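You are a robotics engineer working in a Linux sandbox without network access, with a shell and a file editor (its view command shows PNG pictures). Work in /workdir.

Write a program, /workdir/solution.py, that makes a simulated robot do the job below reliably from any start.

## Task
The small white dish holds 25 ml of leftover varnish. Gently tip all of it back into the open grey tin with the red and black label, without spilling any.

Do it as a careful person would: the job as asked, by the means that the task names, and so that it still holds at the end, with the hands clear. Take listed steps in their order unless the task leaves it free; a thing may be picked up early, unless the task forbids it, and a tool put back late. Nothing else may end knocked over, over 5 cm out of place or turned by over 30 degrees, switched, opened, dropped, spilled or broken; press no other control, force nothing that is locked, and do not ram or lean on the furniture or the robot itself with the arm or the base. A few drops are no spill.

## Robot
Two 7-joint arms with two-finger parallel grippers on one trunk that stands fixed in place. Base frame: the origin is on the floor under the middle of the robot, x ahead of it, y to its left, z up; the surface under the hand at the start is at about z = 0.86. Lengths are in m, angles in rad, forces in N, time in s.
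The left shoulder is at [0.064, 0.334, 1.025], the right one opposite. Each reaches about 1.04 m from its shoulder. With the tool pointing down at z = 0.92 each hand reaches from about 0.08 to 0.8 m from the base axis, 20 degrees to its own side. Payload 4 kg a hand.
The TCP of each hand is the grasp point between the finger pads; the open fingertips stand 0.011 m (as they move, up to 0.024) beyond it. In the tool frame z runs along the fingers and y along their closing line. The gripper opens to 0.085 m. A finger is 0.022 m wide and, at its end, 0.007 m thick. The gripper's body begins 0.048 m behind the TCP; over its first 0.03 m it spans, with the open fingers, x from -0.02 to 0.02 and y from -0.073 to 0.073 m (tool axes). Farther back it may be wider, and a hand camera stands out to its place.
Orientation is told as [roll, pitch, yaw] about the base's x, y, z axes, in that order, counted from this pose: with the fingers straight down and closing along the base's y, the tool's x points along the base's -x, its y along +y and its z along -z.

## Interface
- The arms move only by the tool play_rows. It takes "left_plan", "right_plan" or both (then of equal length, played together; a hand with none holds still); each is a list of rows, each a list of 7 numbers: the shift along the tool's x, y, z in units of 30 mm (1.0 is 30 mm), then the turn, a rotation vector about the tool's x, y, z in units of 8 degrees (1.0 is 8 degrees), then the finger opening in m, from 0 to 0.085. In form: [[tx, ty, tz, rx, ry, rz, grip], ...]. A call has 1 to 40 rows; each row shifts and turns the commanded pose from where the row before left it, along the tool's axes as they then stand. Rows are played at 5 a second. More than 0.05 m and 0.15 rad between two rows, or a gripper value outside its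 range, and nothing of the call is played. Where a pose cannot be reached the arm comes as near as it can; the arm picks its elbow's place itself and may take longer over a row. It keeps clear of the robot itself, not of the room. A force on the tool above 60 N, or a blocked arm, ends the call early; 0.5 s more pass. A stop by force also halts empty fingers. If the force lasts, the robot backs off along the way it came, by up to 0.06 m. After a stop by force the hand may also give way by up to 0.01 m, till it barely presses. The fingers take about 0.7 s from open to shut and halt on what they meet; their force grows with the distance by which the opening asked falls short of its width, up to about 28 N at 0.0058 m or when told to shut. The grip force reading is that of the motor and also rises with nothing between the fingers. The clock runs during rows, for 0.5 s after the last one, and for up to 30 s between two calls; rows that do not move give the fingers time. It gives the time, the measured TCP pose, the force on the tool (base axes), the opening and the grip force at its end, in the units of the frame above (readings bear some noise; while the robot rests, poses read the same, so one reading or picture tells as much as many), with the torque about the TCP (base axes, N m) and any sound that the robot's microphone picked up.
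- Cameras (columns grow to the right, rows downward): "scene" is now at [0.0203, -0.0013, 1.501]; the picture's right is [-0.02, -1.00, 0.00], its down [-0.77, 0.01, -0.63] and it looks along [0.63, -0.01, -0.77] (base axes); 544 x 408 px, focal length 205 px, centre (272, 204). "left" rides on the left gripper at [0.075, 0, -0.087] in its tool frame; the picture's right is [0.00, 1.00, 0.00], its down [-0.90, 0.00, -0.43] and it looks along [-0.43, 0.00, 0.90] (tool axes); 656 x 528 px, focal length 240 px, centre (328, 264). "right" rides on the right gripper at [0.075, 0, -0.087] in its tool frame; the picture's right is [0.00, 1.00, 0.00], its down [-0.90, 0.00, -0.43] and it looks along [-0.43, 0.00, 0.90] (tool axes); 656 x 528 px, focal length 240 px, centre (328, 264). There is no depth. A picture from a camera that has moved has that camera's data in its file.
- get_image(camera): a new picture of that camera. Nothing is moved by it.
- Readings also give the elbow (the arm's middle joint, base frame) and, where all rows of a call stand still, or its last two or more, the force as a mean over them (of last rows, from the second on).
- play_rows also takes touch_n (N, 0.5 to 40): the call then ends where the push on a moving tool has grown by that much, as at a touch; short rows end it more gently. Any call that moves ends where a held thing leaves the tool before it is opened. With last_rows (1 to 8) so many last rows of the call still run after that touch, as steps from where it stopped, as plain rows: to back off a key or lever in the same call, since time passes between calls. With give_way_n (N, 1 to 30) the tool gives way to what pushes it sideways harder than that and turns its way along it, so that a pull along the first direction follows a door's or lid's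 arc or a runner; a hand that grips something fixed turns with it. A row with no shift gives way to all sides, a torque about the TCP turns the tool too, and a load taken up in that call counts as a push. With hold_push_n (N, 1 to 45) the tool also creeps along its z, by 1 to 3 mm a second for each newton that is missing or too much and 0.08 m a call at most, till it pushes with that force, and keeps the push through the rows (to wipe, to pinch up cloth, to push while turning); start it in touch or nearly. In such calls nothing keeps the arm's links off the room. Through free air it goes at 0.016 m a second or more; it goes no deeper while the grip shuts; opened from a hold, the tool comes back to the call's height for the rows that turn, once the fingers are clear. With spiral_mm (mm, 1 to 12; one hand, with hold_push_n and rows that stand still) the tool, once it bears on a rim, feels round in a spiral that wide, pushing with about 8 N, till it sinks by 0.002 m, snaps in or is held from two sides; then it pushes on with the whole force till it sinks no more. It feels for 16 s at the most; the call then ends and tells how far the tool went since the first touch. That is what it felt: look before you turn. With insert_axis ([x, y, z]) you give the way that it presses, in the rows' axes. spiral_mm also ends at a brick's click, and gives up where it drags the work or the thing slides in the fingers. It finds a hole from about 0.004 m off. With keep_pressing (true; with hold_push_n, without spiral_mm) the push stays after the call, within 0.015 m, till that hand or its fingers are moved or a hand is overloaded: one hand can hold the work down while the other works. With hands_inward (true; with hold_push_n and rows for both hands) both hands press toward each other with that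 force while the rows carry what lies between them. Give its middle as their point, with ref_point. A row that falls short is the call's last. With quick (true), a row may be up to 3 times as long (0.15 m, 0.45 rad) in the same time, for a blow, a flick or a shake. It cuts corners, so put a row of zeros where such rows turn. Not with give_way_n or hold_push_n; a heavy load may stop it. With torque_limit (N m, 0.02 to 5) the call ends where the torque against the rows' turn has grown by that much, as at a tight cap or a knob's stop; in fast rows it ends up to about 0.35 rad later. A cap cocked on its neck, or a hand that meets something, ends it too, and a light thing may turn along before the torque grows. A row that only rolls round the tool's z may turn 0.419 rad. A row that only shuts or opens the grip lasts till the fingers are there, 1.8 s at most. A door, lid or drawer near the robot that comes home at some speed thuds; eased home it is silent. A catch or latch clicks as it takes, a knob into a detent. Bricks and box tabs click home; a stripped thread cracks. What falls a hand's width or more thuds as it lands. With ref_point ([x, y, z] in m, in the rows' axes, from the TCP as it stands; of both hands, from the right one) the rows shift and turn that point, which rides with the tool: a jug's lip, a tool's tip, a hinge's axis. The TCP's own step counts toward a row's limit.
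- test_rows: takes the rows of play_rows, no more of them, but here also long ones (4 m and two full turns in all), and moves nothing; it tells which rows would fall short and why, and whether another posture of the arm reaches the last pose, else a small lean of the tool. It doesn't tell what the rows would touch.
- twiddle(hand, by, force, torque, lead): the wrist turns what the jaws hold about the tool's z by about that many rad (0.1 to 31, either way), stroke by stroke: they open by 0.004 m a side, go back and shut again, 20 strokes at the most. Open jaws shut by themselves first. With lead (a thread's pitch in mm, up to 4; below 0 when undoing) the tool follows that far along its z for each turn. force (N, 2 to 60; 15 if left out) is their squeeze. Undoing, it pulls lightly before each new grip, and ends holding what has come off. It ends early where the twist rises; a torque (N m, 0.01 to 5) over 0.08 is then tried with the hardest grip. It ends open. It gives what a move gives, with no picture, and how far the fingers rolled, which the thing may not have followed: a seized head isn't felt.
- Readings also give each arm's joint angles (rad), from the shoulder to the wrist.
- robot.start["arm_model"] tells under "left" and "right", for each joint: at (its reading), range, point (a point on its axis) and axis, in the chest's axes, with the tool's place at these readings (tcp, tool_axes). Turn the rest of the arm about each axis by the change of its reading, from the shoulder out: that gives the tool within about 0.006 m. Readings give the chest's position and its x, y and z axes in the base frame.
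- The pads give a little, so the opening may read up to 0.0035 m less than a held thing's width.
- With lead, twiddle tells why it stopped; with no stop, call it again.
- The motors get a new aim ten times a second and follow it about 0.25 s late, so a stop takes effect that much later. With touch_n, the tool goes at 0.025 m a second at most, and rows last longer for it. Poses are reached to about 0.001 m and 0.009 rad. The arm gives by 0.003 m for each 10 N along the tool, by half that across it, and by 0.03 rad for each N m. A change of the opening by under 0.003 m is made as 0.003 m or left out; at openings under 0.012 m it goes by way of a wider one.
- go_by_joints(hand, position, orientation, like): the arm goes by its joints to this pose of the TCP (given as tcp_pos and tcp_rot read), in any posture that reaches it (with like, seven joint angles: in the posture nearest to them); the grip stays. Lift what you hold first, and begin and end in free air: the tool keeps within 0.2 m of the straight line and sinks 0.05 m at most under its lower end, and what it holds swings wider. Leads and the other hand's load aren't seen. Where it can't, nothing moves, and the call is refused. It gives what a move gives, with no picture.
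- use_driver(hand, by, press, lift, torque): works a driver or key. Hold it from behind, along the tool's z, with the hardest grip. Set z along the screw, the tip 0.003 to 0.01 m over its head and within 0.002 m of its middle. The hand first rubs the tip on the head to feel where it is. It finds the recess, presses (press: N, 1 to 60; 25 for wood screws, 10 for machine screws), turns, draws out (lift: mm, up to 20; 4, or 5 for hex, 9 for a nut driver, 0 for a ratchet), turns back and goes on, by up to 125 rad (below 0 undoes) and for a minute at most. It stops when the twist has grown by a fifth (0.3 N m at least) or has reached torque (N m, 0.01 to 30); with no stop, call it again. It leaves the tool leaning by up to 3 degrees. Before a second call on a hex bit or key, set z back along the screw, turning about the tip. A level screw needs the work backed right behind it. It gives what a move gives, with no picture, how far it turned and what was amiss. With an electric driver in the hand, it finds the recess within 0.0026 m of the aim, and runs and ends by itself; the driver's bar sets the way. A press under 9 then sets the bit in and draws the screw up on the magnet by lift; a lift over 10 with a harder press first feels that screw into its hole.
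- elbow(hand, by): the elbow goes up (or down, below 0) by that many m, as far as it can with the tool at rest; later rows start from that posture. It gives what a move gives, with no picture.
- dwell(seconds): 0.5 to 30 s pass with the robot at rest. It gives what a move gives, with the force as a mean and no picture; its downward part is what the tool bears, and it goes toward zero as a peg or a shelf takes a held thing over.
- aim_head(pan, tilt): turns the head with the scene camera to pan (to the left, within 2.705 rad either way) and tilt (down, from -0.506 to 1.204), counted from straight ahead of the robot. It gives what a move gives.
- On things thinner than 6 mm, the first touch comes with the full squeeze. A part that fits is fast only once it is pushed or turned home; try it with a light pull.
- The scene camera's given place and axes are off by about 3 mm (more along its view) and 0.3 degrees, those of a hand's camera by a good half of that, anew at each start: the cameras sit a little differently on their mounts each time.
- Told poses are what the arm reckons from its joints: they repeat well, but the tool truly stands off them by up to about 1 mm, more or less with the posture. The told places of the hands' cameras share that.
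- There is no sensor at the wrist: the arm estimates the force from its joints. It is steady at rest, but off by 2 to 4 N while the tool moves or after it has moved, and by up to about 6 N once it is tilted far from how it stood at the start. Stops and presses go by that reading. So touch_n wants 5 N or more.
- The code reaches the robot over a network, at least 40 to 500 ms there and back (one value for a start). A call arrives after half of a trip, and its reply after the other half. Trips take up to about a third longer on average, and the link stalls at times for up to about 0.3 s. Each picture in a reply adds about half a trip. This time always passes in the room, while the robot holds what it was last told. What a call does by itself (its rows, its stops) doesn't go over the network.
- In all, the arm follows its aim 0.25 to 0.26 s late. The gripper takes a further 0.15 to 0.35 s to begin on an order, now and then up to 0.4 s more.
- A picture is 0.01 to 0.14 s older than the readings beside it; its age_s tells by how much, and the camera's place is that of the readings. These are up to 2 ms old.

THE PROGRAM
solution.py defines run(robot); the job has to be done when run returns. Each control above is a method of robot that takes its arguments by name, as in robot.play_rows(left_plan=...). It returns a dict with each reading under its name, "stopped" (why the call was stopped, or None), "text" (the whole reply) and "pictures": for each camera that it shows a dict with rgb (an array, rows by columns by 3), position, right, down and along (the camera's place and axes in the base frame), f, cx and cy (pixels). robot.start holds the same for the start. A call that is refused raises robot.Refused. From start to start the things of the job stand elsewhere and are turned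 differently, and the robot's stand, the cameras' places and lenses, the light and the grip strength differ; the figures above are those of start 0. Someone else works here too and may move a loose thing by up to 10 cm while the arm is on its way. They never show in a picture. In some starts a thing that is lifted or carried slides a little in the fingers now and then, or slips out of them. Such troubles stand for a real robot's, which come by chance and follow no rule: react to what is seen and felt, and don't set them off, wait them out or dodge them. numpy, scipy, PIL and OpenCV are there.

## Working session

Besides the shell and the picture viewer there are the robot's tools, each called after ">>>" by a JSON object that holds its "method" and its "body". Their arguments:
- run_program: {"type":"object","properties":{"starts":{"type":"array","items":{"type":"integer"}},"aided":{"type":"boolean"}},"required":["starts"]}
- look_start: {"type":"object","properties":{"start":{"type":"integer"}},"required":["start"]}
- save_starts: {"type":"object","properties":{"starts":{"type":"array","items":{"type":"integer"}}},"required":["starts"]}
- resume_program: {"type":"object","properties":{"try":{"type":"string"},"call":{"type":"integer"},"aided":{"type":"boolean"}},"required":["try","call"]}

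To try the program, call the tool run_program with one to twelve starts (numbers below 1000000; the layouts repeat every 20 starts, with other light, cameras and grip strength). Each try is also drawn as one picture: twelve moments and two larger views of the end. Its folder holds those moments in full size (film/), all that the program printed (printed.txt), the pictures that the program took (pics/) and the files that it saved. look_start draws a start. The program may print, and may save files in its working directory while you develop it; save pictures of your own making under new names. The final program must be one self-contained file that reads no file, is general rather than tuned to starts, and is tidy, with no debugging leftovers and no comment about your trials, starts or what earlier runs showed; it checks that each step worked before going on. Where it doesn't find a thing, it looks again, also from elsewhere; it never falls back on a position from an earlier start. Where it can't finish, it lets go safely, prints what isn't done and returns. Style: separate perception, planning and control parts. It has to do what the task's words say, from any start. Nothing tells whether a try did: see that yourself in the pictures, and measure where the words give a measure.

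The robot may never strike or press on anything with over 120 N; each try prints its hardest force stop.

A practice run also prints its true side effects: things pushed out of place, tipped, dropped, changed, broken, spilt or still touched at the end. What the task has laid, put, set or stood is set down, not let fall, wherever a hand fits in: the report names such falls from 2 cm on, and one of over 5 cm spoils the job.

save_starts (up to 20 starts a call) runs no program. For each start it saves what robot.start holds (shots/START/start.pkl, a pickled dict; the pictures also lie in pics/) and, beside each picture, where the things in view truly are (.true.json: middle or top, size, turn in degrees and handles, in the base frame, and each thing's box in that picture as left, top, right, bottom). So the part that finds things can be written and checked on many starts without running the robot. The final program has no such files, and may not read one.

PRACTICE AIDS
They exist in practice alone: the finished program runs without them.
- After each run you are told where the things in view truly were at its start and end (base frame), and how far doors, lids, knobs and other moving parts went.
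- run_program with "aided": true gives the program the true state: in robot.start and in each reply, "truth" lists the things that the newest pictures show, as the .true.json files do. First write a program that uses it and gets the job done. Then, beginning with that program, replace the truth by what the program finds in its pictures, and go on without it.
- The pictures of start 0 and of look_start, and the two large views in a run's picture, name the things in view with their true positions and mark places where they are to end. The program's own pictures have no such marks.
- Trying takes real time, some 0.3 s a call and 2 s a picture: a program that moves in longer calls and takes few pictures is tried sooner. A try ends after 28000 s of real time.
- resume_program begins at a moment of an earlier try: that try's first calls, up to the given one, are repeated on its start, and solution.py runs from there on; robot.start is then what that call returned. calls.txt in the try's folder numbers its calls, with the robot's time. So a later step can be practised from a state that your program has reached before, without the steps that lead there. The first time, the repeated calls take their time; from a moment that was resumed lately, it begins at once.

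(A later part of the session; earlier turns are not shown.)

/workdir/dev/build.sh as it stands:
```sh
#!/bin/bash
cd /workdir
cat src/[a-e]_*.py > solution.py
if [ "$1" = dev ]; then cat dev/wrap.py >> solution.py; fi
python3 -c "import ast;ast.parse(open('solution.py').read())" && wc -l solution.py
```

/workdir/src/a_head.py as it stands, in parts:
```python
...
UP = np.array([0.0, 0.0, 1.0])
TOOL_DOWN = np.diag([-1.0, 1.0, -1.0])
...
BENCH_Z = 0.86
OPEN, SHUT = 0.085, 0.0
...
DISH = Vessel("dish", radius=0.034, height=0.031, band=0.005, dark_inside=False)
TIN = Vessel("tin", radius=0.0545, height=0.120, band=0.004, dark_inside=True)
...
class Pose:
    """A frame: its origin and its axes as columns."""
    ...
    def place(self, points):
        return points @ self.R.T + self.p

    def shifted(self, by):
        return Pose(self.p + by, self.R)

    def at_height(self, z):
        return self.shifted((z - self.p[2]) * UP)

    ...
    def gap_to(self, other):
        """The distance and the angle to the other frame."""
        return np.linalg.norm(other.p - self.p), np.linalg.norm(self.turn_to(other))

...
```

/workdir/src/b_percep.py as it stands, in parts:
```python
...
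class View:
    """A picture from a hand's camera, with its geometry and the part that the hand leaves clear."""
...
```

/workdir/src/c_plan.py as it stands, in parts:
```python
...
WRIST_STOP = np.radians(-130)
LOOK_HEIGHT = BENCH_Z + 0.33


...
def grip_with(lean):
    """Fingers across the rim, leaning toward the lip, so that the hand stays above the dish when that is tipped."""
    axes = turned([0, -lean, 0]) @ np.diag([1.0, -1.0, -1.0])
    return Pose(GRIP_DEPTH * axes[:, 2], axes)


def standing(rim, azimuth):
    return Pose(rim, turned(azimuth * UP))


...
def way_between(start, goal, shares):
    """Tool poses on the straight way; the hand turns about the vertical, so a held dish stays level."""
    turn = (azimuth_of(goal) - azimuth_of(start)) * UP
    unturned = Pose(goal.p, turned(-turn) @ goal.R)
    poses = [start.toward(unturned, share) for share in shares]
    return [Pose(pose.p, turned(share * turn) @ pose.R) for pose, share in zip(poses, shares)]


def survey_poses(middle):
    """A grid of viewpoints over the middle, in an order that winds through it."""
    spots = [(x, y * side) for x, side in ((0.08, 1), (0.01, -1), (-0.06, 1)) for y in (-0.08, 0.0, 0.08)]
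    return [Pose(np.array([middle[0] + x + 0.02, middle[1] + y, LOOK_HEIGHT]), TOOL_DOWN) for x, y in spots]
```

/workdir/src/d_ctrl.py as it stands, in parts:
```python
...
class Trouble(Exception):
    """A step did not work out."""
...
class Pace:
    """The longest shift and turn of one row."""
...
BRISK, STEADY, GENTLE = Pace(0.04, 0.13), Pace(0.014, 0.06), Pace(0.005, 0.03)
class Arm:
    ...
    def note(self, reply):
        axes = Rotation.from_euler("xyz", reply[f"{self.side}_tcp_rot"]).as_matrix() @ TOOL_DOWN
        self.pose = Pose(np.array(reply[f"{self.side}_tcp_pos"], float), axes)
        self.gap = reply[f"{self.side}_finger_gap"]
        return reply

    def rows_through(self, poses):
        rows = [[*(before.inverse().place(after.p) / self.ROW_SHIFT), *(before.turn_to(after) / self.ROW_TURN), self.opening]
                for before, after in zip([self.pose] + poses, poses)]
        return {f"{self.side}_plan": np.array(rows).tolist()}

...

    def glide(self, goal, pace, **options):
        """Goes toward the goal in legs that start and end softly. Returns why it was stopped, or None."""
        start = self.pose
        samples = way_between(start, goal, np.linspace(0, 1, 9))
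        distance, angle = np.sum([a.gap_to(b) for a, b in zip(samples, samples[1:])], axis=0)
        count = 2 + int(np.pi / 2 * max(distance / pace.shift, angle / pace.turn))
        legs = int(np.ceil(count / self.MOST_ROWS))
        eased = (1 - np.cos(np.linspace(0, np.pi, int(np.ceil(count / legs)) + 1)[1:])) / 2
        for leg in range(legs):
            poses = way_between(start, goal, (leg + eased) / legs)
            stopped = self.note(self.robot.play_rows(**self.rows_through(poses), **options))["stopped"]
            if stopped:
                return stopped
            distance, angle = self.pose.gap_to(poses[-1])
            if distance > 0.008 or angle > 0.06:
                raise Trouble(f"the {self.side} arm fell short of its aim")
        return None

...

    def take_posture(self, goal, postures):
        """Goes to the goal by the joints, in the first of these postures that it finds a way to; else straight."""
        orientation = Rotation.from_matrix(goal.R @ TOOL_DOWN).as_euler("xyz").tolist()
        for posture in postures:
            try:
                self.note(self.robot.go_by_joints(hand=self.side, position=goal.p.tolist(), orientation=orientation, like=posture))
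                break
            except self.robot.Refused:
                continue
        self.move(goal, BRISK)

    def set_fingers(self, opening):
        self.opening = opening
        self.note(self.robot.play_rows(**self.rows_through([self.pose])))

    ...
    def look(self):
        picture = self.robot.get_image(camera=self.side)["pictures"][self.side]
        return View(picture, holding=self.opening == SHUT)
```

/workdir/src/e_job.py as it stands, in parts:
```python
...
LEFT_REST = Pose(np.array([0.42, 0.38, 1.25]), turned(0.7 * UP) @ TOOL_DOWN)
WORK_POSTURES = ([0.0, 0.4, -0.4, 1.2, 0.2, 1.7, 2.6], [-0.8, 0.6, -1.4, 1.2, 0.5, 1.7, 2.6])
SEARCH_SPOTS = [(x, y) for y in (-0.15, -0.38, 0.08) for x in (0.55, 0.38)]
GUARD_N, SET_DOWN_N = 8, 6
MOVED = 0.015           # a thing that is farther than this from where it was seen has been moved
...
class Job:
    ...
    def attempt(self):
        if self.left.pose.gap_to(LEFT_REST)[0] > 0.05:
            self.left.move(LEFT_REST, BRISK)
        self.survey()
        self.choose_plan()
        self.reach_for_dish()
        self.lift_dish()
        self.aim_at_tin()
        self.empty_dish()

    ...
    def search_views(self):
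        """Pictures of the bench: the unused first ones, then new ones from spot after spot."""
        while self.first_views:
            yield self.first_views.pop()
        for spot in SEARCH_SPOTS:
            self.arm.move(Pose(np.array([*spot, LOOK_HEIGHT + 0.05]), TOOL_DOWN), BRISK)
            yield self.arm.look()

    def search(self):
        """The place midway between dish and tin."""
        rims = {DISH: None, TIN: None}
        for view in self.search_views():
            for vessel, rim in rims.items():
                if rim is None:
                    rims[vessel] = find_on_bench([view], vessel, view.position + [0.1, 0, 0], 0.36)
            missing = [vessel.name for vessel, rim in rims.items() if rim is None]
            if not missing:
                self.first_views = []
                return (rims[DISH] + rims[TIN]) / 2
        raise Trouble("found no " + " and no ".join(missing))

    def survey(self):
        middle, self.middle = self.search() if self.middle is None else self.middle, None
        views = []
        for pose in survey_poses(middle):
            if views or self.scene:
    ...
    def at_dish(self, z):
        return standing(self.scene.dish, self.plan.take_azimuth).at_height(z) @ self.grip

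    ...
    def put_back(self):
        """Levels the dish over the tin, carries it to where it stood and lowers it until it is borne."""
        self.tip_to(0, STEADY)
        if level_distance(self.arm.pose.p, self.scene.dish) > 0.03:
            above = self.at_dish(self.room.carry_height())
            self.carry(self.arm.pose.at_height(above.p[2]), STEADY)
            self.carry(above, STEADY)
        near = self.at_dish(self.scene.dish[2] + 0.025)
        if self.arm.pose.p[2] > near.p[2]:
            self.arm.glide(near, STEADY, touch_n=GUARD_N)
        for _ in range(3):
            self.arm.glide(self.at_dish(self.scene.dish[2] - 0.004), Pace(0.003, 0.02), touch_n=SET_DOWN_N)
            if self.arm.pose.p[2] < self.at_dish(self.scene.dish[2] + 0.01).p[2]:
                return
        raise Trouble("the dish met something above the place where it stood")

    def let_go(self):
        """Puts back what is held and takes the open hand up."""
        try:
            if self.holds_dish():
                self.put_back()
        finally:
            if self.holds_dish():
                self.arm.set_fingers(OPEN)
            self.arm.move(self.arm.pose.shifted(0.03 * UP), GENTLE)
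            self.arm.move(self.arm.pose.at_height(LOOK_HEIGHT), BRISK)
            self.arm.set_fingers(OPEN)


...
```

>>> {"method": "run_program", "body": {"starts": [2,3,6], "aided": true}}

```text
start 2: the program ran to its end; ended at 18 s after 11 calls; force stops 0; side effects: none; picture: runs/008_start2/film.png
truly, at the start (base frame, m): glue dish middle [0.505, -0.015, 0.881], turned -79.0 degrees; polyurethane tin middle [0.357, -0.121, 0.926], turned -137.0 degrees; speed dial middle [0.238, 0.053, 1.012], turned to 100.0 degrees (shut 0.0, open 200.0); sander switch middle [0.307, -0.03, 0.999], slid to -0.004 (shut -0.004, open 0.004); green-jawed bar clamp middle [0.345, -0.406, 0.904], turned 70.0 degrees; block plane middle [0.3, -0.297, 0.926], turned 33.0 degrees; orbital sander middle [0.255, 0.031, 0.951], turned 128.0 degrees; clamp trigger middle [0.401, -0.363, 0.948], turned to -0.0 degrees (shut 0.0, open 22.0); cardboard box lid middle [0.307, -0.3, 0.904], turned to -0.0 degrees (shut 0.0, open 150.0); black-jawed bar clamp middle [0.4, -0.383, 0.915], turned 60.0 degrees; clamp trigger middle [0.313, -0.379, 0.942], turned to -0.0 degrees (shut 0.0, open 22.0); clamp release lever middle [0.435, -0.357, 0.948], turned to -0.0 degrees (shut 0.0, open 14.0); black-jawed bar clamp middle [0.49, -0.331, 0.945], turned 79.0 degrees; beer caddy middle [0.392, 0.256, 0.942], turned 32.0 degrees; clamp release lever middle [0.346, -0.382, 0.931], turned to -0.0 degrees (shut 0.0, open 14.0); claw hammer middle [0.346, -0.249, 0.872], turned 4.0 degrees
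truly, at the end (base frame, m): glue dish middle [0.505, -0.015, 0.881], turned -79.0 degrees; polyurethane tin middle [0.357, -0.121, 0.926], turned -137.0 degrees; black-jawed bar clamp middle [0.49, -0.331, 0.945], turned 79.0 degrees; bottle cap middle [0.717, 0.385, 1.09], turned -70.0 degrees; green-jawed bar clamp middle [0.554, -0.309, 0.913], turned 68.0 degrees; beer caddy middle [0.392, 0.256, 0.942], turned 32.0 degrees; sander switch middle [0.307, -0.03, 0.999], slid to -0.004 (shut -0.004, open 0.004); wood glue bottle middle [0.447, 0.572, 0.974], turned 28.0 degrees; black-jawed bar clamp middle [0.502, -0.309, 0.895], turned 79.0 degrees; black-jawed bar clamp middle [0.4, -0.383, 0.915], turned 60.0 degrees; clamp trigger middle [0.46, -0.323, 0.925], turned to -0.0 degrees (shut 0.0, open 22.0); clamp release lever middle [0.495, -0.323, 0.92], turned to -0.0 degrees (shut 0.0, open 14.0); clamp release lever middle [0.435, -0.357, 0.948], turned to -0.0 degrees (shut 0.0, open 14.0); clamp trigger middle [0.401, -0.363, 0.948], turned to -0.0 degrees (shut 0.0, open 22.0); green-jawed bar clamp middle [0.345, -0.406, 0.904], turned 70.0 degrees; sliding jaw middle [0.439, -0.394, 0.953], slid to -0.0 (shut -0.04, open 0.15)
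truly, parts that move: speed dial turns from 0 (shut) to 200 (open) degrees: 100 at the start, 100 to 100 on the way, 100 at the end; sander switch slides from -4 (shut) to 4 (open) mm: -4 at the start, -4 to -4 on the way, -4 at the end; clamp trigger turns from 0 (shut) to 22 (open) degrees: -0 at the start, -0 to -0 on the way, -0 at the end; cardboard box lid turns from 0 (shut) to 150 (open) degrees: -0 at the start, -0 to -0 on the way, -0 at the end; clamp trigger turns from 0 (shut) to 22 (open) degrees: -0 at the start, -0 to -0 on the way, -0 at the end; clamp release lever turns from 0 (shut) to 14 (open) degrees: -0 at the start, -0 to -0 on the way, -0 at the end; clamp release lever turns from 0 (shut) to 14 (open) degrees: -0 at the start, -0 to -0 on the way, -0 at the end; clamp trigger turns from 0 (shut) to 22 (open) degrees: -0 at the start, -0 to -0 on the way, -0 at the end
Trouble: the right arm fell short of its aim.
Trouble: the right arm fell short of its aim.
Trouble: the right arm fell short of its aim.
Trouble: the right arm fell short of its aim.
Trouble: the right arm fell short of its aim.
Trouble: the right arm fell short of its aim.
Trouble: the right arm fell short of its aim.
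Trouble: the right arm fell short of its aim.
Trouble: the right arm fell short of its aim.
Trouble: the right arm fell short of its aim.
Not done: the varnish was not seen to go back into the tin.

start 3: the program ran to its end; ended at 139 s after 60 calls; force stops 0; side effects: none; picture: runs/008_start3/film.png
truly, at the start (base frame, m): glue dish middle [0.503, -0.131, 0.881], turned 35.0 degrees; polyurethane tin middle [0.357, -0.171, 0.926], turned -137.0 degrees; sander switch middle [0.307, -0.079, 0.999], slid to -0.004 (shut -0.004, open 0.004); speed dial middle [0.238, 0.003, 1.012], turned to 100.0 degrees (shut 0.0, open 200.0); beer caddy middle [0.392, 0.206, 0.942], turned 32.0 degrees; clamp trigger middle [0.401, -0.413, 0.948], turned to -0.0 degrees (shut 0.0, open 22.0); green-jawed bar clamp middle [0.345, -0.456, 0.904], turned 70.0 degrees; clamp trigger middle [0.313, -0.429, 0.942], turned to -0.0 degrees (shut 0.0, open 22.0); clamp release lever middle [0.435, -0.406, 0.948], turned to -0.0 degrees (shut 0.0, open 14.0); block plane middle [0.3, -0.347, 0.926], turned 33.0 degrees; clamp release lever middle [0.346, -0.432, 0.931], turned to -0.0 degrees (shut 0.0, open 14.0); sliding jaw middle [0.439, -0.443, 0.953], slid to -0.0 (shut -0.04, open 0.15); orbital sander middle [0.255, -0.019, 0.951], turned 128.0 degrees; black-jawed bar clamp middle [0.4, -0.433, 0.915], turned 60.0 degrees; cardboard box lid middle [0.307, -0.35, 0.904], turned to -0.0 degrees (shut 0.0, open 150.0); clamp trigger middle [0.46, -0.373, 0.925], turned to -0.0 degrees (shut 0.0, open 22.0)
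truly, at the end (base frame, m): glue dish middle [0.497, -0.127, 0.881], turned 31.0 degrees; polyurethane tin middle [0.357, -0.171, 0.926], turned -137.0 degrees; sander switch middle [0.307, -0.079, 0.999], slid to -0.004 (shut -0.004, open 0.004); black-jawed bar clamp middle [0.491, -0.381, 0.945], turned 79.0 degrees; green-jawed bar clamp middle [0.554, -0.359, 0.913], turned 68.0 degrees; black-jawed bar clamp middle [0.502, -0.358, 0.895], turned 79.0 degrees; bottle cap middle [0.706, 0.402, 1.09], turned -23.0 degrees; wood glue bottle middle [0.447, 0.522, 0.974], turned 28.0 degrees; mains adapter middle [0.632, -0.147, 0.88], turned 82.0 degrees; wood shaving middle [0.418, -0.074, 0.871], turned 120.0 degrees; bottle cap middle [0.717, 0.335, 1.09], turned -70.0 degrees; black-jawed bar clamp middle [0.4, -0.433, 0.915], turned 60.0 degrees; speed dial middle [0.238, 0.003, 1.012], turned to 100.0 degrees (shut 0.0, open 200.0); wood shaving middle [0.519, 0.004, 0.869], turned -130.0 degrees; wood shaving middle [0.553, 0.002, 0.871], turned 175.0 degrees; orbital sander middle [0.255, -0.019, 0.951], turned 128.0 degrees
truly, parts that move: sander switch slides from -4 (shut) to 4 (open) mm: -4 at the start, -4 to -4 on the way, -4 at the end; speed dial turns from 0 (shut) to 200 (open) degrees: 100 at the start, 100 to 100 on the way, 100 at the end; clamp trigger turns from 0 (shut) to 22 (open) degrees: -0 at the start, -0 to -0 on the way, -0 at the end; clamp trigger turns from 0 (shut) to 22 (open) degrees: -0 at the start, -0 to -0 on the way, -0 at the end; clamp release lever turns from 0 (shut) to 14 (open) degrees: -0 at the start, -0 to -0 on the way, -0 at the end; clamp release lever turns from 0 (shut) to 14 (open) degrees: -0 at the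 start, -0 to -0 on the way, -0 at the end; sliding jaw slides from -40 (shut) to 150 (open) mm: -0 at the start, -0 to -0 on the way, -0 at the end; cardboard box lid turns from 0 (shut) to 150 (open) degrees: -0 at the start, -0 to -0 on the way, -0 at the end
The varnish is back in the tin.

start 6: the program ran to its end; ended at 21 s after 16 calls; force stops 0; side effects: none; picture: runs/008_start6/film.png
truly, at the start (base frame, m): glue dish middle [0.483, -0.012, 0.881], turned 2.0 degrees; polyurethane tin middle [0.357, -0.121, 0.926], turned -137.0 degrees; sander switch middle [0.307, -0.03, 0.999], slid to -0.004 (shut -0.004, open 0.004); speed dial middle [0.238, 0.053, 1.012], turned to 100.0 degrees (shut 0.0, open 200.0); green-jawed bar clamp middle [0.345, -0.406, 0.904], turned 70.0 degrees; block plane middle [0.3, -0.297, 0.926], turned 33.0 degrees; beer caddy middle [0.392, 0.256, 0.942], turned 32.0 degrees; black-jawed bar clamp middle [0.49, -0.331, 0.945], turned 79.0 degrees; orbital sander middle [0.255, 0.031, 0.951], turned 128.0 degrees; black-jawed bar clamp middle [0.4, -0.383, 0.915], turned 60.0 degrees; cardboard box lid middle [0.307, -0.3, 0.904], turned to -0.0 degrees (shut 0.0, open 150.0); clamp trigger middle [0.401, -0.363, 0.948], turned to -0.0 degrees (shut 0.0, open 22.0); clamp release lever middle [0.435, -0.357, 0.948], turned to -0.0 degrees (shut 0.0, open 14.0); clamp trigger middle [0.313, -0.379, 0.942], turned to -0.0 degrees (shut 0.0, open 22.0); claw hammer middle [0.346, -0.249, 0.872], turned 4.0 degrees; clamp trigger middle [0.46, -0.323, 0.925], turned to -0.0 degrees (shut 0.0, open 22.0)
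truly, at the end (base frame, m): glue dish middle [0.483, -0.012, 0.881], turned 2.0 degrees; polyurethane tin middle [0.357, -0.121, 0.926], turned -137.0 degrees; black-jawed bar clamp middle [0.49, -0.331, 0.945], turned 79.0 degrees; sander switch middle [0.307, -0.03, 0.999], slid to -0.004 (shut -0.004, open 0.004); bottle cap middle [0.706, 0.451, 1.09], turned -23.0 degrees; bottle cap middle [0.717, 0.385, 1.09], turned -70.0 degrees; green-jawed bar clamp middle [0.554, -0.309, 0.913], turned 68.0 degrees; beer caddy middle [0.392, 0.256, 0.942], turned 32.0 degrees; black-jawed bar clamp middle [0.502, -0.309, 0.895], turned 79.0 degrees; wood glue bottle middle [0.447, 0.572, 0.974], turned 28.0 degrees; mains adapter middle [0.632, -0.097, 0.88], turned 82.0 degrees; black-jawed bar clamp middle [0.4, -0.383, 0.915], turned 60.0 degrees; spring clamp handle middle [0.63, -0.161, 0.869], turned to -0.0 degrees (shut 0.0, open 34.0); clamp release lever middle [0.495, -0.323, 0.92], turned to -0.0 degrees (shut 0.0, open 14.0); adapter lead middle [0.661, -0.205, 0.886]; bottle cap middle [0.734, 0.528, 1.09], turned -70.0 degrees
truly, parts that move: sander switch slides from -4 (shut) to 4 (open) mm: -4 at the start, -4 to -4 on the way, -4 at the end; speed dial turns from 0 (shut) to 200 (open) degrees: 100 at the start, 100 to 100 on the way, 100 at the end; cardboard box lid turns from 0 (shut) to 150 (open) degrees: -0 at the start, -0 to -0 on the way, -0 at the end; clamp trigger turns from 0 (shut) to 22 (open) degrees: -0 at the start, -0 to -0 on the way, -0 at the end; clamp release lever turns from 0 (shut) to 14 (open) degrees: -0 at the start, -0 to -0 on the way, -0 at the end; clamp trigger turns from 0 (shut) to 22 (open) degrees: -0 at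 the start, -0 to -0 on the way, -0 at the end; clamp trigger turns from 0 (shut) to 22 (open) degrees: -0 at the start, -0 to -0 on the way, -0 at the end; clamp release lever turns from 0 (shut) to 14 (open) degrees: -0 at the start, -0 to -0 on the way, -0 at the end
Trouble: the right arm fell short of its aim.
Trouble: the right arm fell short of its aim.
Trouble: the right arm fell short of its aim.
Trouble: the right arm fell short of its aim.
Trouble: the right arm fell short of its aim.
Trouble: the right arm fell short of its aim.
Trouble: the right arm fell short of its aim.
Trouble: the right arm fell short of its aim.
Trouble: the right arm fell short of its aim.
Trouble: the right arm fell short of its aim.
Not done: the varnish was not seen to go back into the tin.
```

```bash
cd /workdir && cat runs/008_start2/log.txt | cut -c1-220 | head -8; echo; cat runs/008_start6/log.txt | cut -c1-220 | head -12; echo; cat runs/008_start3/log.txt | cut -c1-200
```

```text
  0    0.0 star __init__                               p[322, -195, 1196] g85.2 F[0.0, 0.0, 0.0] D[505, -15, 881] y-79.0 t0 T[357, -121] q[0.489, -0.033, 0.014, 1.412, 0.0, 1.763, 2.669]
  1    3.6 play                                        p[322, -195, 1196] g85.2 F[-0.3, 0.4, 1.7] D[505, -15, 881] y-79.0 t0 T[357, -121]
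  2    6.6 play survey>search>search_views             p[510, -158, 1233] g85.2 F[-0.7, -1.2, 1.5] D[505, -15, 881] y-79.0 t0 T[357, -121]
  3    8.1 play let_go                                 p[509, -159, 1236] g85.2 F[-1.0, -0.2, -0.4] D[505, -15, 881] y-79.0 t0 T[357, -121]
  4    9.1 play survey>search>search_views             p[513, -158, 1236] g85.2 F[-2.1, 0.7, 1.3] D[505, -15, 881] y-79.0 t0 T[357, -121]
  5   10.6 play let_go                                 p[513, -158, 1240] g85.2 F[0.2, -2.0, 0.1] D[505, -15, 881] y-79.0 t0 T[357, -121]
  6   11.5 play survey>search>search_views             p[516, -158, 1238] g85.2 F[0.8, -0.5, 0.2] D[505, -15, 881] y-79.0 t0 T[357, -121]
  7   13.1 play let_go                                 p[514, -157, 1242] g85.2 F[0.2, -0.3, 1.2] D[505, -15, 881] y-79.0 t0 T[357, -121]

  0    0.0 star __init__                               p[338, -167, 1196] g85.1 F[0.0, 0.0, 0.0] D[483, -12, 881] y2.0 t0 T[357, -121] q[0.525, 0.03, -0.003, 1.347, 0.002, 1.763, 2.615]
  1    3.2 play                                        p[338, -167, 1196] g85.1 F[-0.5, -0.7, 0.3] D[483, -12, 881] y2.0 t0 T[357, -121]
  2    5.8 go_b survey>take_posture                    p[521, -143, 1190] g85.1 F[-1.7, -0.7, -0.2] D[483, -12, 881] y2.0 t0 T[357, -121] q[0.201, 0.534, -0.457, 0.717, 0.243, 1.927, 2.623]
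  3    6.8 play survey>take_posture                    p[521, -143, 1190] g85.1 F[-1.7, -0.6, -0.2] D[483, -12, 881] y2.0 t0 T[357, -121]
  4    6.8 get_ survey                                 p[521, -143, 1190] g85.1 F[-1.7, -0.6, -0.2] D[483, -12, 881] y2.0 t0 T[357, -121]
  5    8.4 play survey                                 p[521, -63, 1190] g85.1 F[-0.6, -1.6, 1.1] D[483, -12, 881] y2.0 t0 T[357, -121]
  6    8.4 get_ survey                                 p[521, -63, 1190] g85.1 F[-0.6, -1.6, 1.1] D[483, -12, 881] y2.0 t0 T[357, -121]
  7    9.9 play survey                                 p[520, -33, 1190] g85.1 F[-2.8, -0.1, -0.2] D[483, -12, 881] y2.0 t0 T[357, -121]
  8   11.3 play let_go                                 p[519, -34, 1194] g85.1 F[0.9, -0.7, -0.3] D[483, -12, 881] y2.0 t0 T[357, -121]
  9   12.4 play survey>search>search_views             p[525, -64, 1204] g85.1 F[0.8, -2.3, -0.7] D[483, -12, 881] y2.0 t0 T[357, -121]
 10   13.8 play let_go                                 p[524, -65, 1207] g85.1 F[1.5, -1.2, 1.2] D[483, -12, 881] y2.0 t0 T[357, -121]
 11   14.8 play survey>search>search_views             p[527, -76, 1210] g85.1 F[-0.3, 0.3, 2.3] D[483, -12, 881] y2.0 t0 T[357, -121]

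  0    0.0 star __init__                               p[335, -316, 1226] g85.3 F[0.0, 0.0, 0.0] D[503, -131, 881] y35.0 t0 T[357, -171] q[1.545, -0.276, 1.068, 1.363, 0.255, 1.904, 2.73]
  1    3.8 play                                        p[335, -316, 1226] g85.3 F[-0.4, 1.0, 0.8] D[503, -131, 881] y35.0 t0 T[357, -171]
  2    9.6 go_b survey>take_posture                    p[529, -232, 1190] g85.3 F[-1.7, 1.3, 0.6] D[503, -131, 881] y35.0 t0 T[357, -171] q[-0.126, 0.525, -0.777, 0.81, 0.387, 1.915, 2.704]
  3   10.6 play survey>take_posture                    p[529, -232, 1190] g85.3 F[-2.4, 1.5, -0.1] D[503, -131, 881] y35.0 t0 T[357, -171]
  4   10.6 get_ survey                                 p[529, -232, 1190] g85.3 F[-2.4, 1.5, -0.1] D[503, -131, 881] y35.0 t0 T[357, -171]
  5   12.3 play survey                                 p[530, -152, 1190] g85.3 F[-0.7, -0.1, 0.1] D[503, -131, 881] y35.0 t0 T[357, -171]
  6   12.3 get_ survey                                 p[530, -152, 1190] g85.3 F[-0.7, -0.1, 0.1] D[503, -131, 881] y35.0 t0 T[357, -171]
  7   14.0 play survey                                 p[529, -72, 1191] g85.3 F[-0.1, 0.9, 0.7] D[503, -131, 881] y35.0 t0 T[357, -171]
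  8   14.0 get_ survey                                 p[529, -72, 1191] g85.3 F[-0.1, 0.9, 0.7] D[503, -131, 881] y35.0 t0 T[357, -171]
  9   15.6 play survey                                 p[459, -73, 1189] g85.3 F[-0.2, 0.7, 0.3] D[503, -131, 881] y35.0 t0 T[357, -171]
 10   15.6 get_ survey                                 p[459, -73, 1189] g85.3 F[-0.2, 0.7, 0.3] D[503, -131, 881] y35.0 t0 T[357, -171]
 11   17.2 play survey                                 p[460, -153, 1191] g85.3 F[-1.0, 1.3, 0.5] D[503, -131, 881] y35.0 t0 T[357, -171]
 12   17.2 get_ survey                                 p[460, -153, 1191] g85.3 F[-1.0, 1.3, 0.5] D[503, -131, 881] y35.0 t0 T[357, -171]
 13   18.9 play survey                                 p[460, -232, 1190] g85.3 F[-2.2, 1.0, 1.1] D[503, -131, 881] y35.0 t0 T[357, -171]
 14   18.9 get_ survey                                 p[460, -232, 1190] g85.3 F[-2.2, 1.0, 1.1] D[503, -131, 881] y35.0 t0 T[357, -171]
 15   20.4 play survey                                 p[390, -232, 1190] g85.3 F[-0.8, 0.8, 1.0] D[503, -131, 881] y35.0 t0 T[357, -171]
 16   20.4 get_ survey                                 p[390, -232, 1190] g85.3 F[-0.8, 0.8, 1.0] D[503, -131, 881] y35.0 t0 T[357, -171]
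 17   22.1 play survey                                 p[389, -152, 1189] g85.3 F[-0.4, 0.8, 0.0] D[503, -131, 881] y35.0 t0 T[357, -171]
 18   22.1 get_ survey                                 p[389, -152, 1189] g85.3 F[-0.4, 0.8, 0.0] D[503, -131, 881] y35.0 t0 T[357, -171]
 19   23.9 play survey                                 p[390, -72, 1190] g85.3 F[-0.2, 0.6, 1.3] D[503, -131, 881] y35.0 t0 T[357, -171]
 20   23.9 get_ survey                                 p[390, -72, 1190] g85.3 F[-0.2, 0.6, 1.3] D[503, -131, 881] y35.0 t0 T[357, -171]
 21   23.9 test _choose>choose_plan>reaches            p[390, -72, 1190] g85.3 F[-0.2, 0.6, 1.3] D[503, -131, 881] y35.0 t0 T[357, -171] every row is in reach
PLAN [ 36. -70. -71.] dish [ 504.2 -131.7  897.5] tin [ 358.1 -171.3  988.1] top 1.024 clear [ 8. 19.]
 22   36.0 play reach_for_dish                         p[448, -104, 1133] g85.3 F[-1.0, 0.6, 0.6] D[503, -131, 881] y35.0 t0 T[357, -171]
 23   42.2 play reach_for_dish                         p[504, -135, 1076] g85.3 F[-2.5, 1.9, 1.1] D[503, -131, 881] y35.0 t0 T[357, -171]
 24   42.2 get_ reach_for_dish                         p[504, -135, 1076] g85.3 F[-2.5, 1.9, 1.1] D[503, -131, 881] y35.0 t0 T[357, -171]
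 25   48.2 play reach_for_dish                         p[505, -134, 954] g85.3 F[-0.7, 1.2, -0.1] D[503, -131, 881] y35.0 t0 T[357, -171]
 26   48.2 get_ reach_for_dish                         p[505, -134, 954] g85.3 F[-0.7, 1.2, -0.1] D[503, -131, 881] y35.0 t0 T[357, -171]
 27   51.5 play reach_for_dish                         p[503, -135, 893] g85.3 F[-2.7, 1.2, 1.2] D[503, -131, 881] y35.0 t0 rel[-10.2, -1.3, 7.7] T[357, -171]
 28   51.5 get_ reach_for_dish>_see>see_grip           p[503, -135, 893] g85.3 F[-2.7, 1.2, 1.2] D[503, -131, 881] y35.0 t0 rel[-10.2, -1.3, 7.7] T[357, -171]
GRIP [ 0.   0.4 -0.1] share 0.99
 29   53.5 play lift_dish>set_fingers                  p[503, -135, 894] g66.0 F[-1.5, 0.9, 0.5] D[502, -131, 881] y34.0 t0 rel[-11.0, -0.2, 7.7] T[357, -171]
 30   55.7 play lift_dish                              p[503, -135, 913] g66.0 F[-1.3, 1.3, -0.1] D[502, -131, 901] y34.0 t0 rel[-10.9, -0.4, 7.4] T[357, -171]
 31   55.7 get_ check_grip>_see>see_grip               p[503, -135, 913] g66.0 F[-1.3, 1.3, -0.1] D[502, -131, 901] y34.0 t0 rel[-10.9, -0.4, 7.4] T[357, -171]
GRIP [-0.2 -0.8 -0.6] share 1.00
 32   60.4 play lift_dish                              p[505, -135, 1077] g66.0 F[-0.3, 1.7, 0.3] D[503, -132, 1060] y33.0 t6 rel[-12.8, 0.6, 11.5] T[357, -171]
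 33   60.4 get_ check_grip>_see>see_grip               p[505, -135, 1077] g66.0 F[-0.3, 1.7, 0.3] D[503, -132, 1060] y33.0 t6 rel[-12.8, 0.6, 11.5] T[357, -171]
GRIP [-0.2 -1.4 -6.5] share 1.00
 34   65.5 play aim_at_tin                             p[328, -79, 1083] g66.0 F[-0.6, 0.7, 0.6] D[325, -76, 1066] y32.0 t6 rel[-12.9, 1.5, 11.7] T[357, -171]
 35   65.5 get_ check_grip>_see>see_grip               p[328, -79, 1083] g66.0 F[-0.6, 0.7, 0.6] D[326, -76, 1066] y32.0 t6 rel[-12.7, 0.6, 11.9] T[357, -171]
GRIP [ 0.3 -1.5 -6.6] share 1.00
 36   68.1 play aim_at_tin                             p[348, -142, 1083] g66.0 F[-1.3, 1.3, 0.1] D[346, -139, 1066] y31.0 t6 rel[-12.6, 0.9, 11.5] T[357, -171]
 37   69.8 play aim_at_tin                             p[348, -142, 1042] g66.0 F[-1.2, 1.6, 0.8] D[346, -139, 1024] y32.0 t6 rel[-13.0, 1.0, 12.5] T[357, -171]
 38   73.9 play empty_dish>tip_to                      p[348, -144, 1047] g66.0 F[-1.8, 2.0, -0.3] D[345, -136, 1031] y33.0 t12 rel[-13.2, 0.8, 12.3] T[357, -171]
 39   73.9 get_ check_grip>_see>see_grip               p[348, -144, 1047] g66.0 F[-1.8, 2.0, -0.3] D[345, -136, 1031] y33.0 t12 rel[-13.2, 0.8, 12.3] T[357, -171]
GRIP [-0.4 -1.3 -6.2] share 1.00
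 40   78.1 play empty_dish>tip_to                      p[350, -148, 1047] g65.5 F[-0.5, 1.5, 0.7] D[345, -137, 1034] y33.0 t29 rel[-12.3, 1.6, 12.2] T[357, -171]
 41   82.0 play empty_dish>tip_to                      p[352, -155, 1045] g65.5 F[0.0, 0.4, 0.1] D[345, -141, 1037] y33.0 t46 rel[-12.9, 1.7, 12.2] T[357, -171]
 42   86.0 play empty_dish>tip_to                      p[354, -162, 1040] g65.5 F[-0.7, 0.3, -1.0] D[347, -146, 1036] y31.0 t62 rel[-13.1, 1.2, 12.5] T[357, -171]
 43   90.0 play empty_dish>tip_to                      p[358, -171, 1039] g65.5 F[0.9, -0.7, -1.2] D[351, -154, 1040] y28.0 t79 rel[-12.8, 1.4, 12.8] T[357, -171]
 44   94.0 play empty_dish>tip_to                      p[361, -179, 1038] g64.7 F[0.2, 0.4, -2.7] D[353, -164, 1044] y28.0 t95 rel[-12.3, 2.3, 12.8] T[357, -171]
 45   99.5 dwel empty_dish>wait                        p[361, -179, 1038] g64.7 F[0.3, 0.4, -2.6] D[353, -164, 1044] y28.0 t95 rel[-12.3, 2.4, 12.8] T[357, -171] q[-0.138, 0.487, 0.211, 1.92, -0.871, 
 46  101.9 play empty_dish>tip_to                      p[358, -171, 1039] g64.0 F[-0.5, -1.2, -1.1] D[350, -157, 1040] y35.0 t76 rel[-11.0, 2.7, 11.0] T[357, -171]
 47  104.3 play empty_dish>tip_to                      p[355, -162, 1040] g64.0 F[0.0, 0.5, 0.1] D[347, -149, 1037] y37.0 t60 rel[-11.6, 3.2, 10.4] T[357, -171]
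 48  106.7 play empty_dish>tip_to                      p[352, -155, 1045] g64.0 F[-0.3, 0.8, -0.5] D[345, -143, 1038] y37.0 t44 rel[-11.0, 2.9, 10.3] T[357, -171]
 49  109.1 play empty_dish>tip_to                      p[350, -148, 1047] g64.0 F[-0.6, -0.6, -0.6] D[343, -138, 1036] y36.0 t28 rel[-12.1, 3.0, 10.6] T[357, -171]
 50  111.4 play empty_dish>tip_to                      p[349, -144, 1046] g64.0 F[-1.9, 1.4, 0.7] D[343, -138, 1032] y34.0 t16 rel[-11.8, 3.5, 10.2] T[357, -171]
 51  113.8 play empty_dish>tip_to                      p[348, -142, 1041] g64.0 F[-1.2, 2.0, 1.0] D[343, -140, 1027] y30.0 t16 rel[-11.3, 3.5, 9.3] T[357, -171]
 52  113.8 get_ empty_dish>_see>see_grip               p[348, -142, 1041] g64.0 F[-1.2, 2.0, 1.0] D[343, -140, 1027] y30.0 t16 rel[-11.3, 3.5, 9.3] T[357, -171]
GRIP [-1.  -3.1 -6.4] share 0.01
 53  115.7 play let_go>put_back                        p[348, -142, 1082] g64.0 F[-2.1, 2.1, -1.3] D[343, -140, 1068] y30.0 t16 rel[-11.0, 3.8, 9.8] T[357, -171]
 54  120.1 play let_go>put_back                        p[506, -135, 1082] g64.0 F[-0.9, -0.8, 0.7] D[502, -133, 1068] y31.0 t16 rel[-11.2, 3.4, 9.2] T[357, -171]
 55  127.4 play let_go>put_back                        p[506, -135, 925] g63.7 F[-1.6, 0.9, 1.3] D[499, -126, 920] y32.0 t15 rel[-11.3, 3.5, -2.2] T[357, -171]
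 56  131.4 play let_go>put_back                        p[507, -135, 897] g63.7 F[0.0, -0.3, 1.0] D[500, -126, 892] y32.0 t15 rel[-11.3, 3.7, -2.3] T[357, -171]
 57  132.6 play let_go>set_fingers                     p[507, -135, 897] g85.3 F[-0.1, -0.3, 1.2] D[497, -127, 881] y31.0 t0 rel[-17.8, 6.9, 6.6] T[357, -171]
 58  135.4 play let_go                                 p[507, -134, 926] g85.3 F[-1.0, 1.3, 1.4] D[497, -127, 881] y31.0 t0 T[357, -171]
 59  138.3 play let_go                                 p[505, -134, 1190] g85.3 F[-1.5, 1.2, 0.2] D[497, -127, 881] y31.0 t0 T[357, -171]
 60  139.1 play let_go>set_fingers                     p[506, -134, 1190] g85.3 F[-1.4, 1.3, 0.3] D[497, -127, 881] y31.0 t0 T[357, -171]
```

```bash
cd /workdir && python3 - <<'E'
s=open('src/c_plan.py').read()
a=s.index('def survey_poses')
s=s[:a]+'''def look_pose(x, y):
    """The hand with its camera on the far side, looking down on the bench at this place."""
    return standing(np.array([x - 0.06, y, LOOK_HEIGHT]), 0.0) @ grip_with(LOOK_LEAN)


def survey_poses(middle):
    """A grid of viewpoints over the middle, in an order that winds through it."""
    return [look_pose(middle[0] + x, middle[1] + y * side)
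            for x, side in ((-0.07, 1), (0.0, -1), (0.07, 1)) for y in (-0.075, 0.0, 0.075)]


'''
s=s.replace("LOOK_HEIGHT = BENCH_Z + 0.33\n","LOOK_HEIGHT, LOOK_LEAN = BENCH_Z + 0.315, np.radians(10)\n")
open('src/c_plan.py','w').write(s)

s=open('src/d_ctrl.py').read()
a=s.index('    def glide('); b=s.index('    def take_posture')
s=s[:a]+'''    def is_at(self, goal):
        distance, angle = self.pose.gap_to(goal)
        return distance < 0.008 and angle < 0.06

    def glide(self, goal, pace, **options):
        """Goes as far toward the goal as it can, in legs that start and end softly. Returns why it was stopped, or None."""
        start = self.pose
        samples = way_between(start, goal, np.linspace(0, 1, 9))
        distance, angle = np.sum([a.gap_to(b) for a, b in zip(samples, samples[1:])], axis=0)
        count = 2 + int(np.pi / 2 * max(distance / pace.shift, angle / pace.turn))
        legs = int(np.ceil(count / self.MOST_ROWS))
        eased = (1 - np.cos(np.linspace(0, np.pi, int(np.ceil(count / legs)) + 1)[1:])) / 2
        for leg in range(legs):
            poses = way_between(start, goal, (leg + eased) / legs)
            stopped = self.note(self.robot.play_rows(**self.rows_through(poses), **options))["stopped"]
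            if stopped or not self.is_at(poses[-1]):
                break
        return stopped

    def move(self, goal, pace, exact=True, **options):
        stopped = self.glide(goal, pace, **options)
        if stopped:
            raise Trouble(f"the {self.side} arm was stopped ({stopped})")
        if exact and not self.is_at(goal):
            raise Trouble(f"the {self.side} arm fell short of its aim")

'''+s[b:]
a=s.index('    def take_posture'); b=s.index('    def set_fingers')
s=s[:a]+'''    def take_posture(self, goal, postures):
        """Goes to the goal by the joints, in the first of these postures that there is a way to; else straight."""
        orientation = Rotation.from_matrix(goal.R @ TOOL_DOWN).as_euler("xyz").tolist()
        for posture in postures:
            try:
                self.note(self.robot.go_by_joints(hand=self.side, position=goal.p.tolist(), orientation=orientation, like=posture))
            except self.robot.Refused:
                continue
            if self.is_at(goal):
                return
        self.move(goal, BRISK, exact=False)

'''+s[b:]
s=s.replace('''        return View(picture, holding=self.opening == SHUT)
''','''        return View(picture, holding=self.opening == SHUT)

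    def look_from(self, pose):
        self.move(pose, BRISK, exact=False)
        return self.look()
''')
open('src/d_ctrl.py','w').write(s)

s=open('src/e_job.py').read()
s=s.replace("WORK_POSTURES = ([0.0, 0.4, -0.4, 1.2, 0.2, 1.7, 2.6], [-0.8, 0.6, -1.4, 1.2, 0.5, 1.7, 2.6])","WORK_POSTURES = ([0.0, 0.4, -0.4, 1.2, 0.2, 1.7, -0.5], [-0.8, 0.6, -1.4, 1.2, 0.5, 1.7, -0.5])")
s=s.replace("for y in (-0.15, -0.38, 0.08) for x in (0.55, 0.38)]","for y in (-0.15, -0.38, 0.05) for x in (0.45, 0.6)]")
s=s.replace('''            self.left.move(LEFT_REST, BRISK)
''','''            self.left.move(LEFT_REST, BRISK, exact=False)
        if self.scene is None:
            self.arm.take_posture(look_pose(*SEARCH_SPOTS[0]), WORK_POSTURES)
''')
s=s.replace('''            self.arm.move(Pose(np.array([*spot, LOOK_HEIGHT + 0.05]), TOOL_DOWN), BRISK)
            yield self.arm.look()
''','''            yield self.arm.look_from(look_pose(*spot))
''')
s=s.replace("view.position + [0.1, 0, 0], 0.36)","view.position, 0.4)")
s=s.replace('''        views = []
        for pose in survey_poses(middle):
            if views or self.scene:
                self.arm.move(pose, BRISK)
            else:
                self.arm.take_posture(pose, WORK_POSTURES)
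            views.append(self.arm.look())
''','''        views = [self.arm.look_from(pose) for pose in survey_poses(middle)]
''')
a=s.index("        near = self.at_dish(self.scene.dish[2] + 0.025)"); b=s.index("    def let_go")
s=s[:a]+'''        near = self.at_dish(self.scene.dish[2] + 0.025)
        if self.arm.pose.p[2] > near.p[2]:
            self.arm.glide(near, STEADY, touch_n=GUARD_N)
        for _ in range(3):
            self.arm.glide(self.at_dish(self.scene.dish[2] - 0.015), Pace(0.003, 0.02), touch_n=SET_DOWN_N)
            if self.arm.pose.p[2] < self.at_dish(self.scene.dish[2] + 0.01).p[2]:
                return
        raise Trouble("the dish met something above the place where it stood")

'''+s[b:]
s=s.replace('''            self.arm.move(self.arm.pose.shifted(0.03 * UP), GENTLE)
            self.arm.move(self.arm.pose.at_height(LOOK_HEIGHT), BRISK)
''','''            if self.arm.pose.p[2] < LOOK_HEIGHT - 0.05:
                self.arm.move(self.arm.pose.shifted(0.03 * UP), GENTLE)
                self.arm.move(self.arm.pose.at_height(LOOK_HEIGHT), BRISK, exact=False)
''')
open('src/e_job.py','w').write(s)
E
dev/build.sh dev
cat > dev/sum.py <<'E'
import sys,glob,re
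for d in sorted(glob.glob(f'runs/{sys.argv[1]}_*'),key=lambda x:int(x.split('start')[1])):
    L=open(d+'/log.txt').read().splitlines()
    print('==',d)
    lastD=None; lastT=None; ev=[]
    for l in L:
        if l.startswith(('PLAN','REFUSED')): print('  ',l[:170])
        elif l.startswith('GRIP'): ev.append(l[5:].replace(' share',''))
        else:
            if 'STOP' in l: print('  ',l[:60],l[l.index('STOP'):][:110], re.search(r'p\[.*?\]',l)[0])
            m=re.search(r' T\[(.*?)\]',l)
            if m:
                T=[int(v) for v in m[1].split(',')]
                if lastT and max(abs(a-b) for a,b in zip(T,lastT))>3: print('   TIN MOVED',l[:50],lastT,T)
                lastT=T
            m=re.search(r' D\[(.*?)\] y\S+ t(\S+)',l); g=float(re.search(r' g(\S+) F',l)[1])
            if m:
                D=[int(v) for v in m[1].split(',')]
                if lastD and g>80 and lastg>80 and max(abs(a-b) for a,b in zip(D,lastD))>3: print('   DISH MOVED',l[:50],lastD,D)
                lastD=D; lastg=g
    print('   grips',' '.join(re.sub(r'\s+',' ',e) for e in ev))
    print('   test_rows',sum(' test ' in l for l in L),'tilts',[re.search(r' t(\d+)',l[50:])[1] for l in L if 'see_grip' in l and ' D[' in l],'mingap',min([float(re.search(r' g(\S+) F',l)[1]) for l in L if re.search(r' g(\S+) F',l)]))
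E
```

```text
832 solution.py
```

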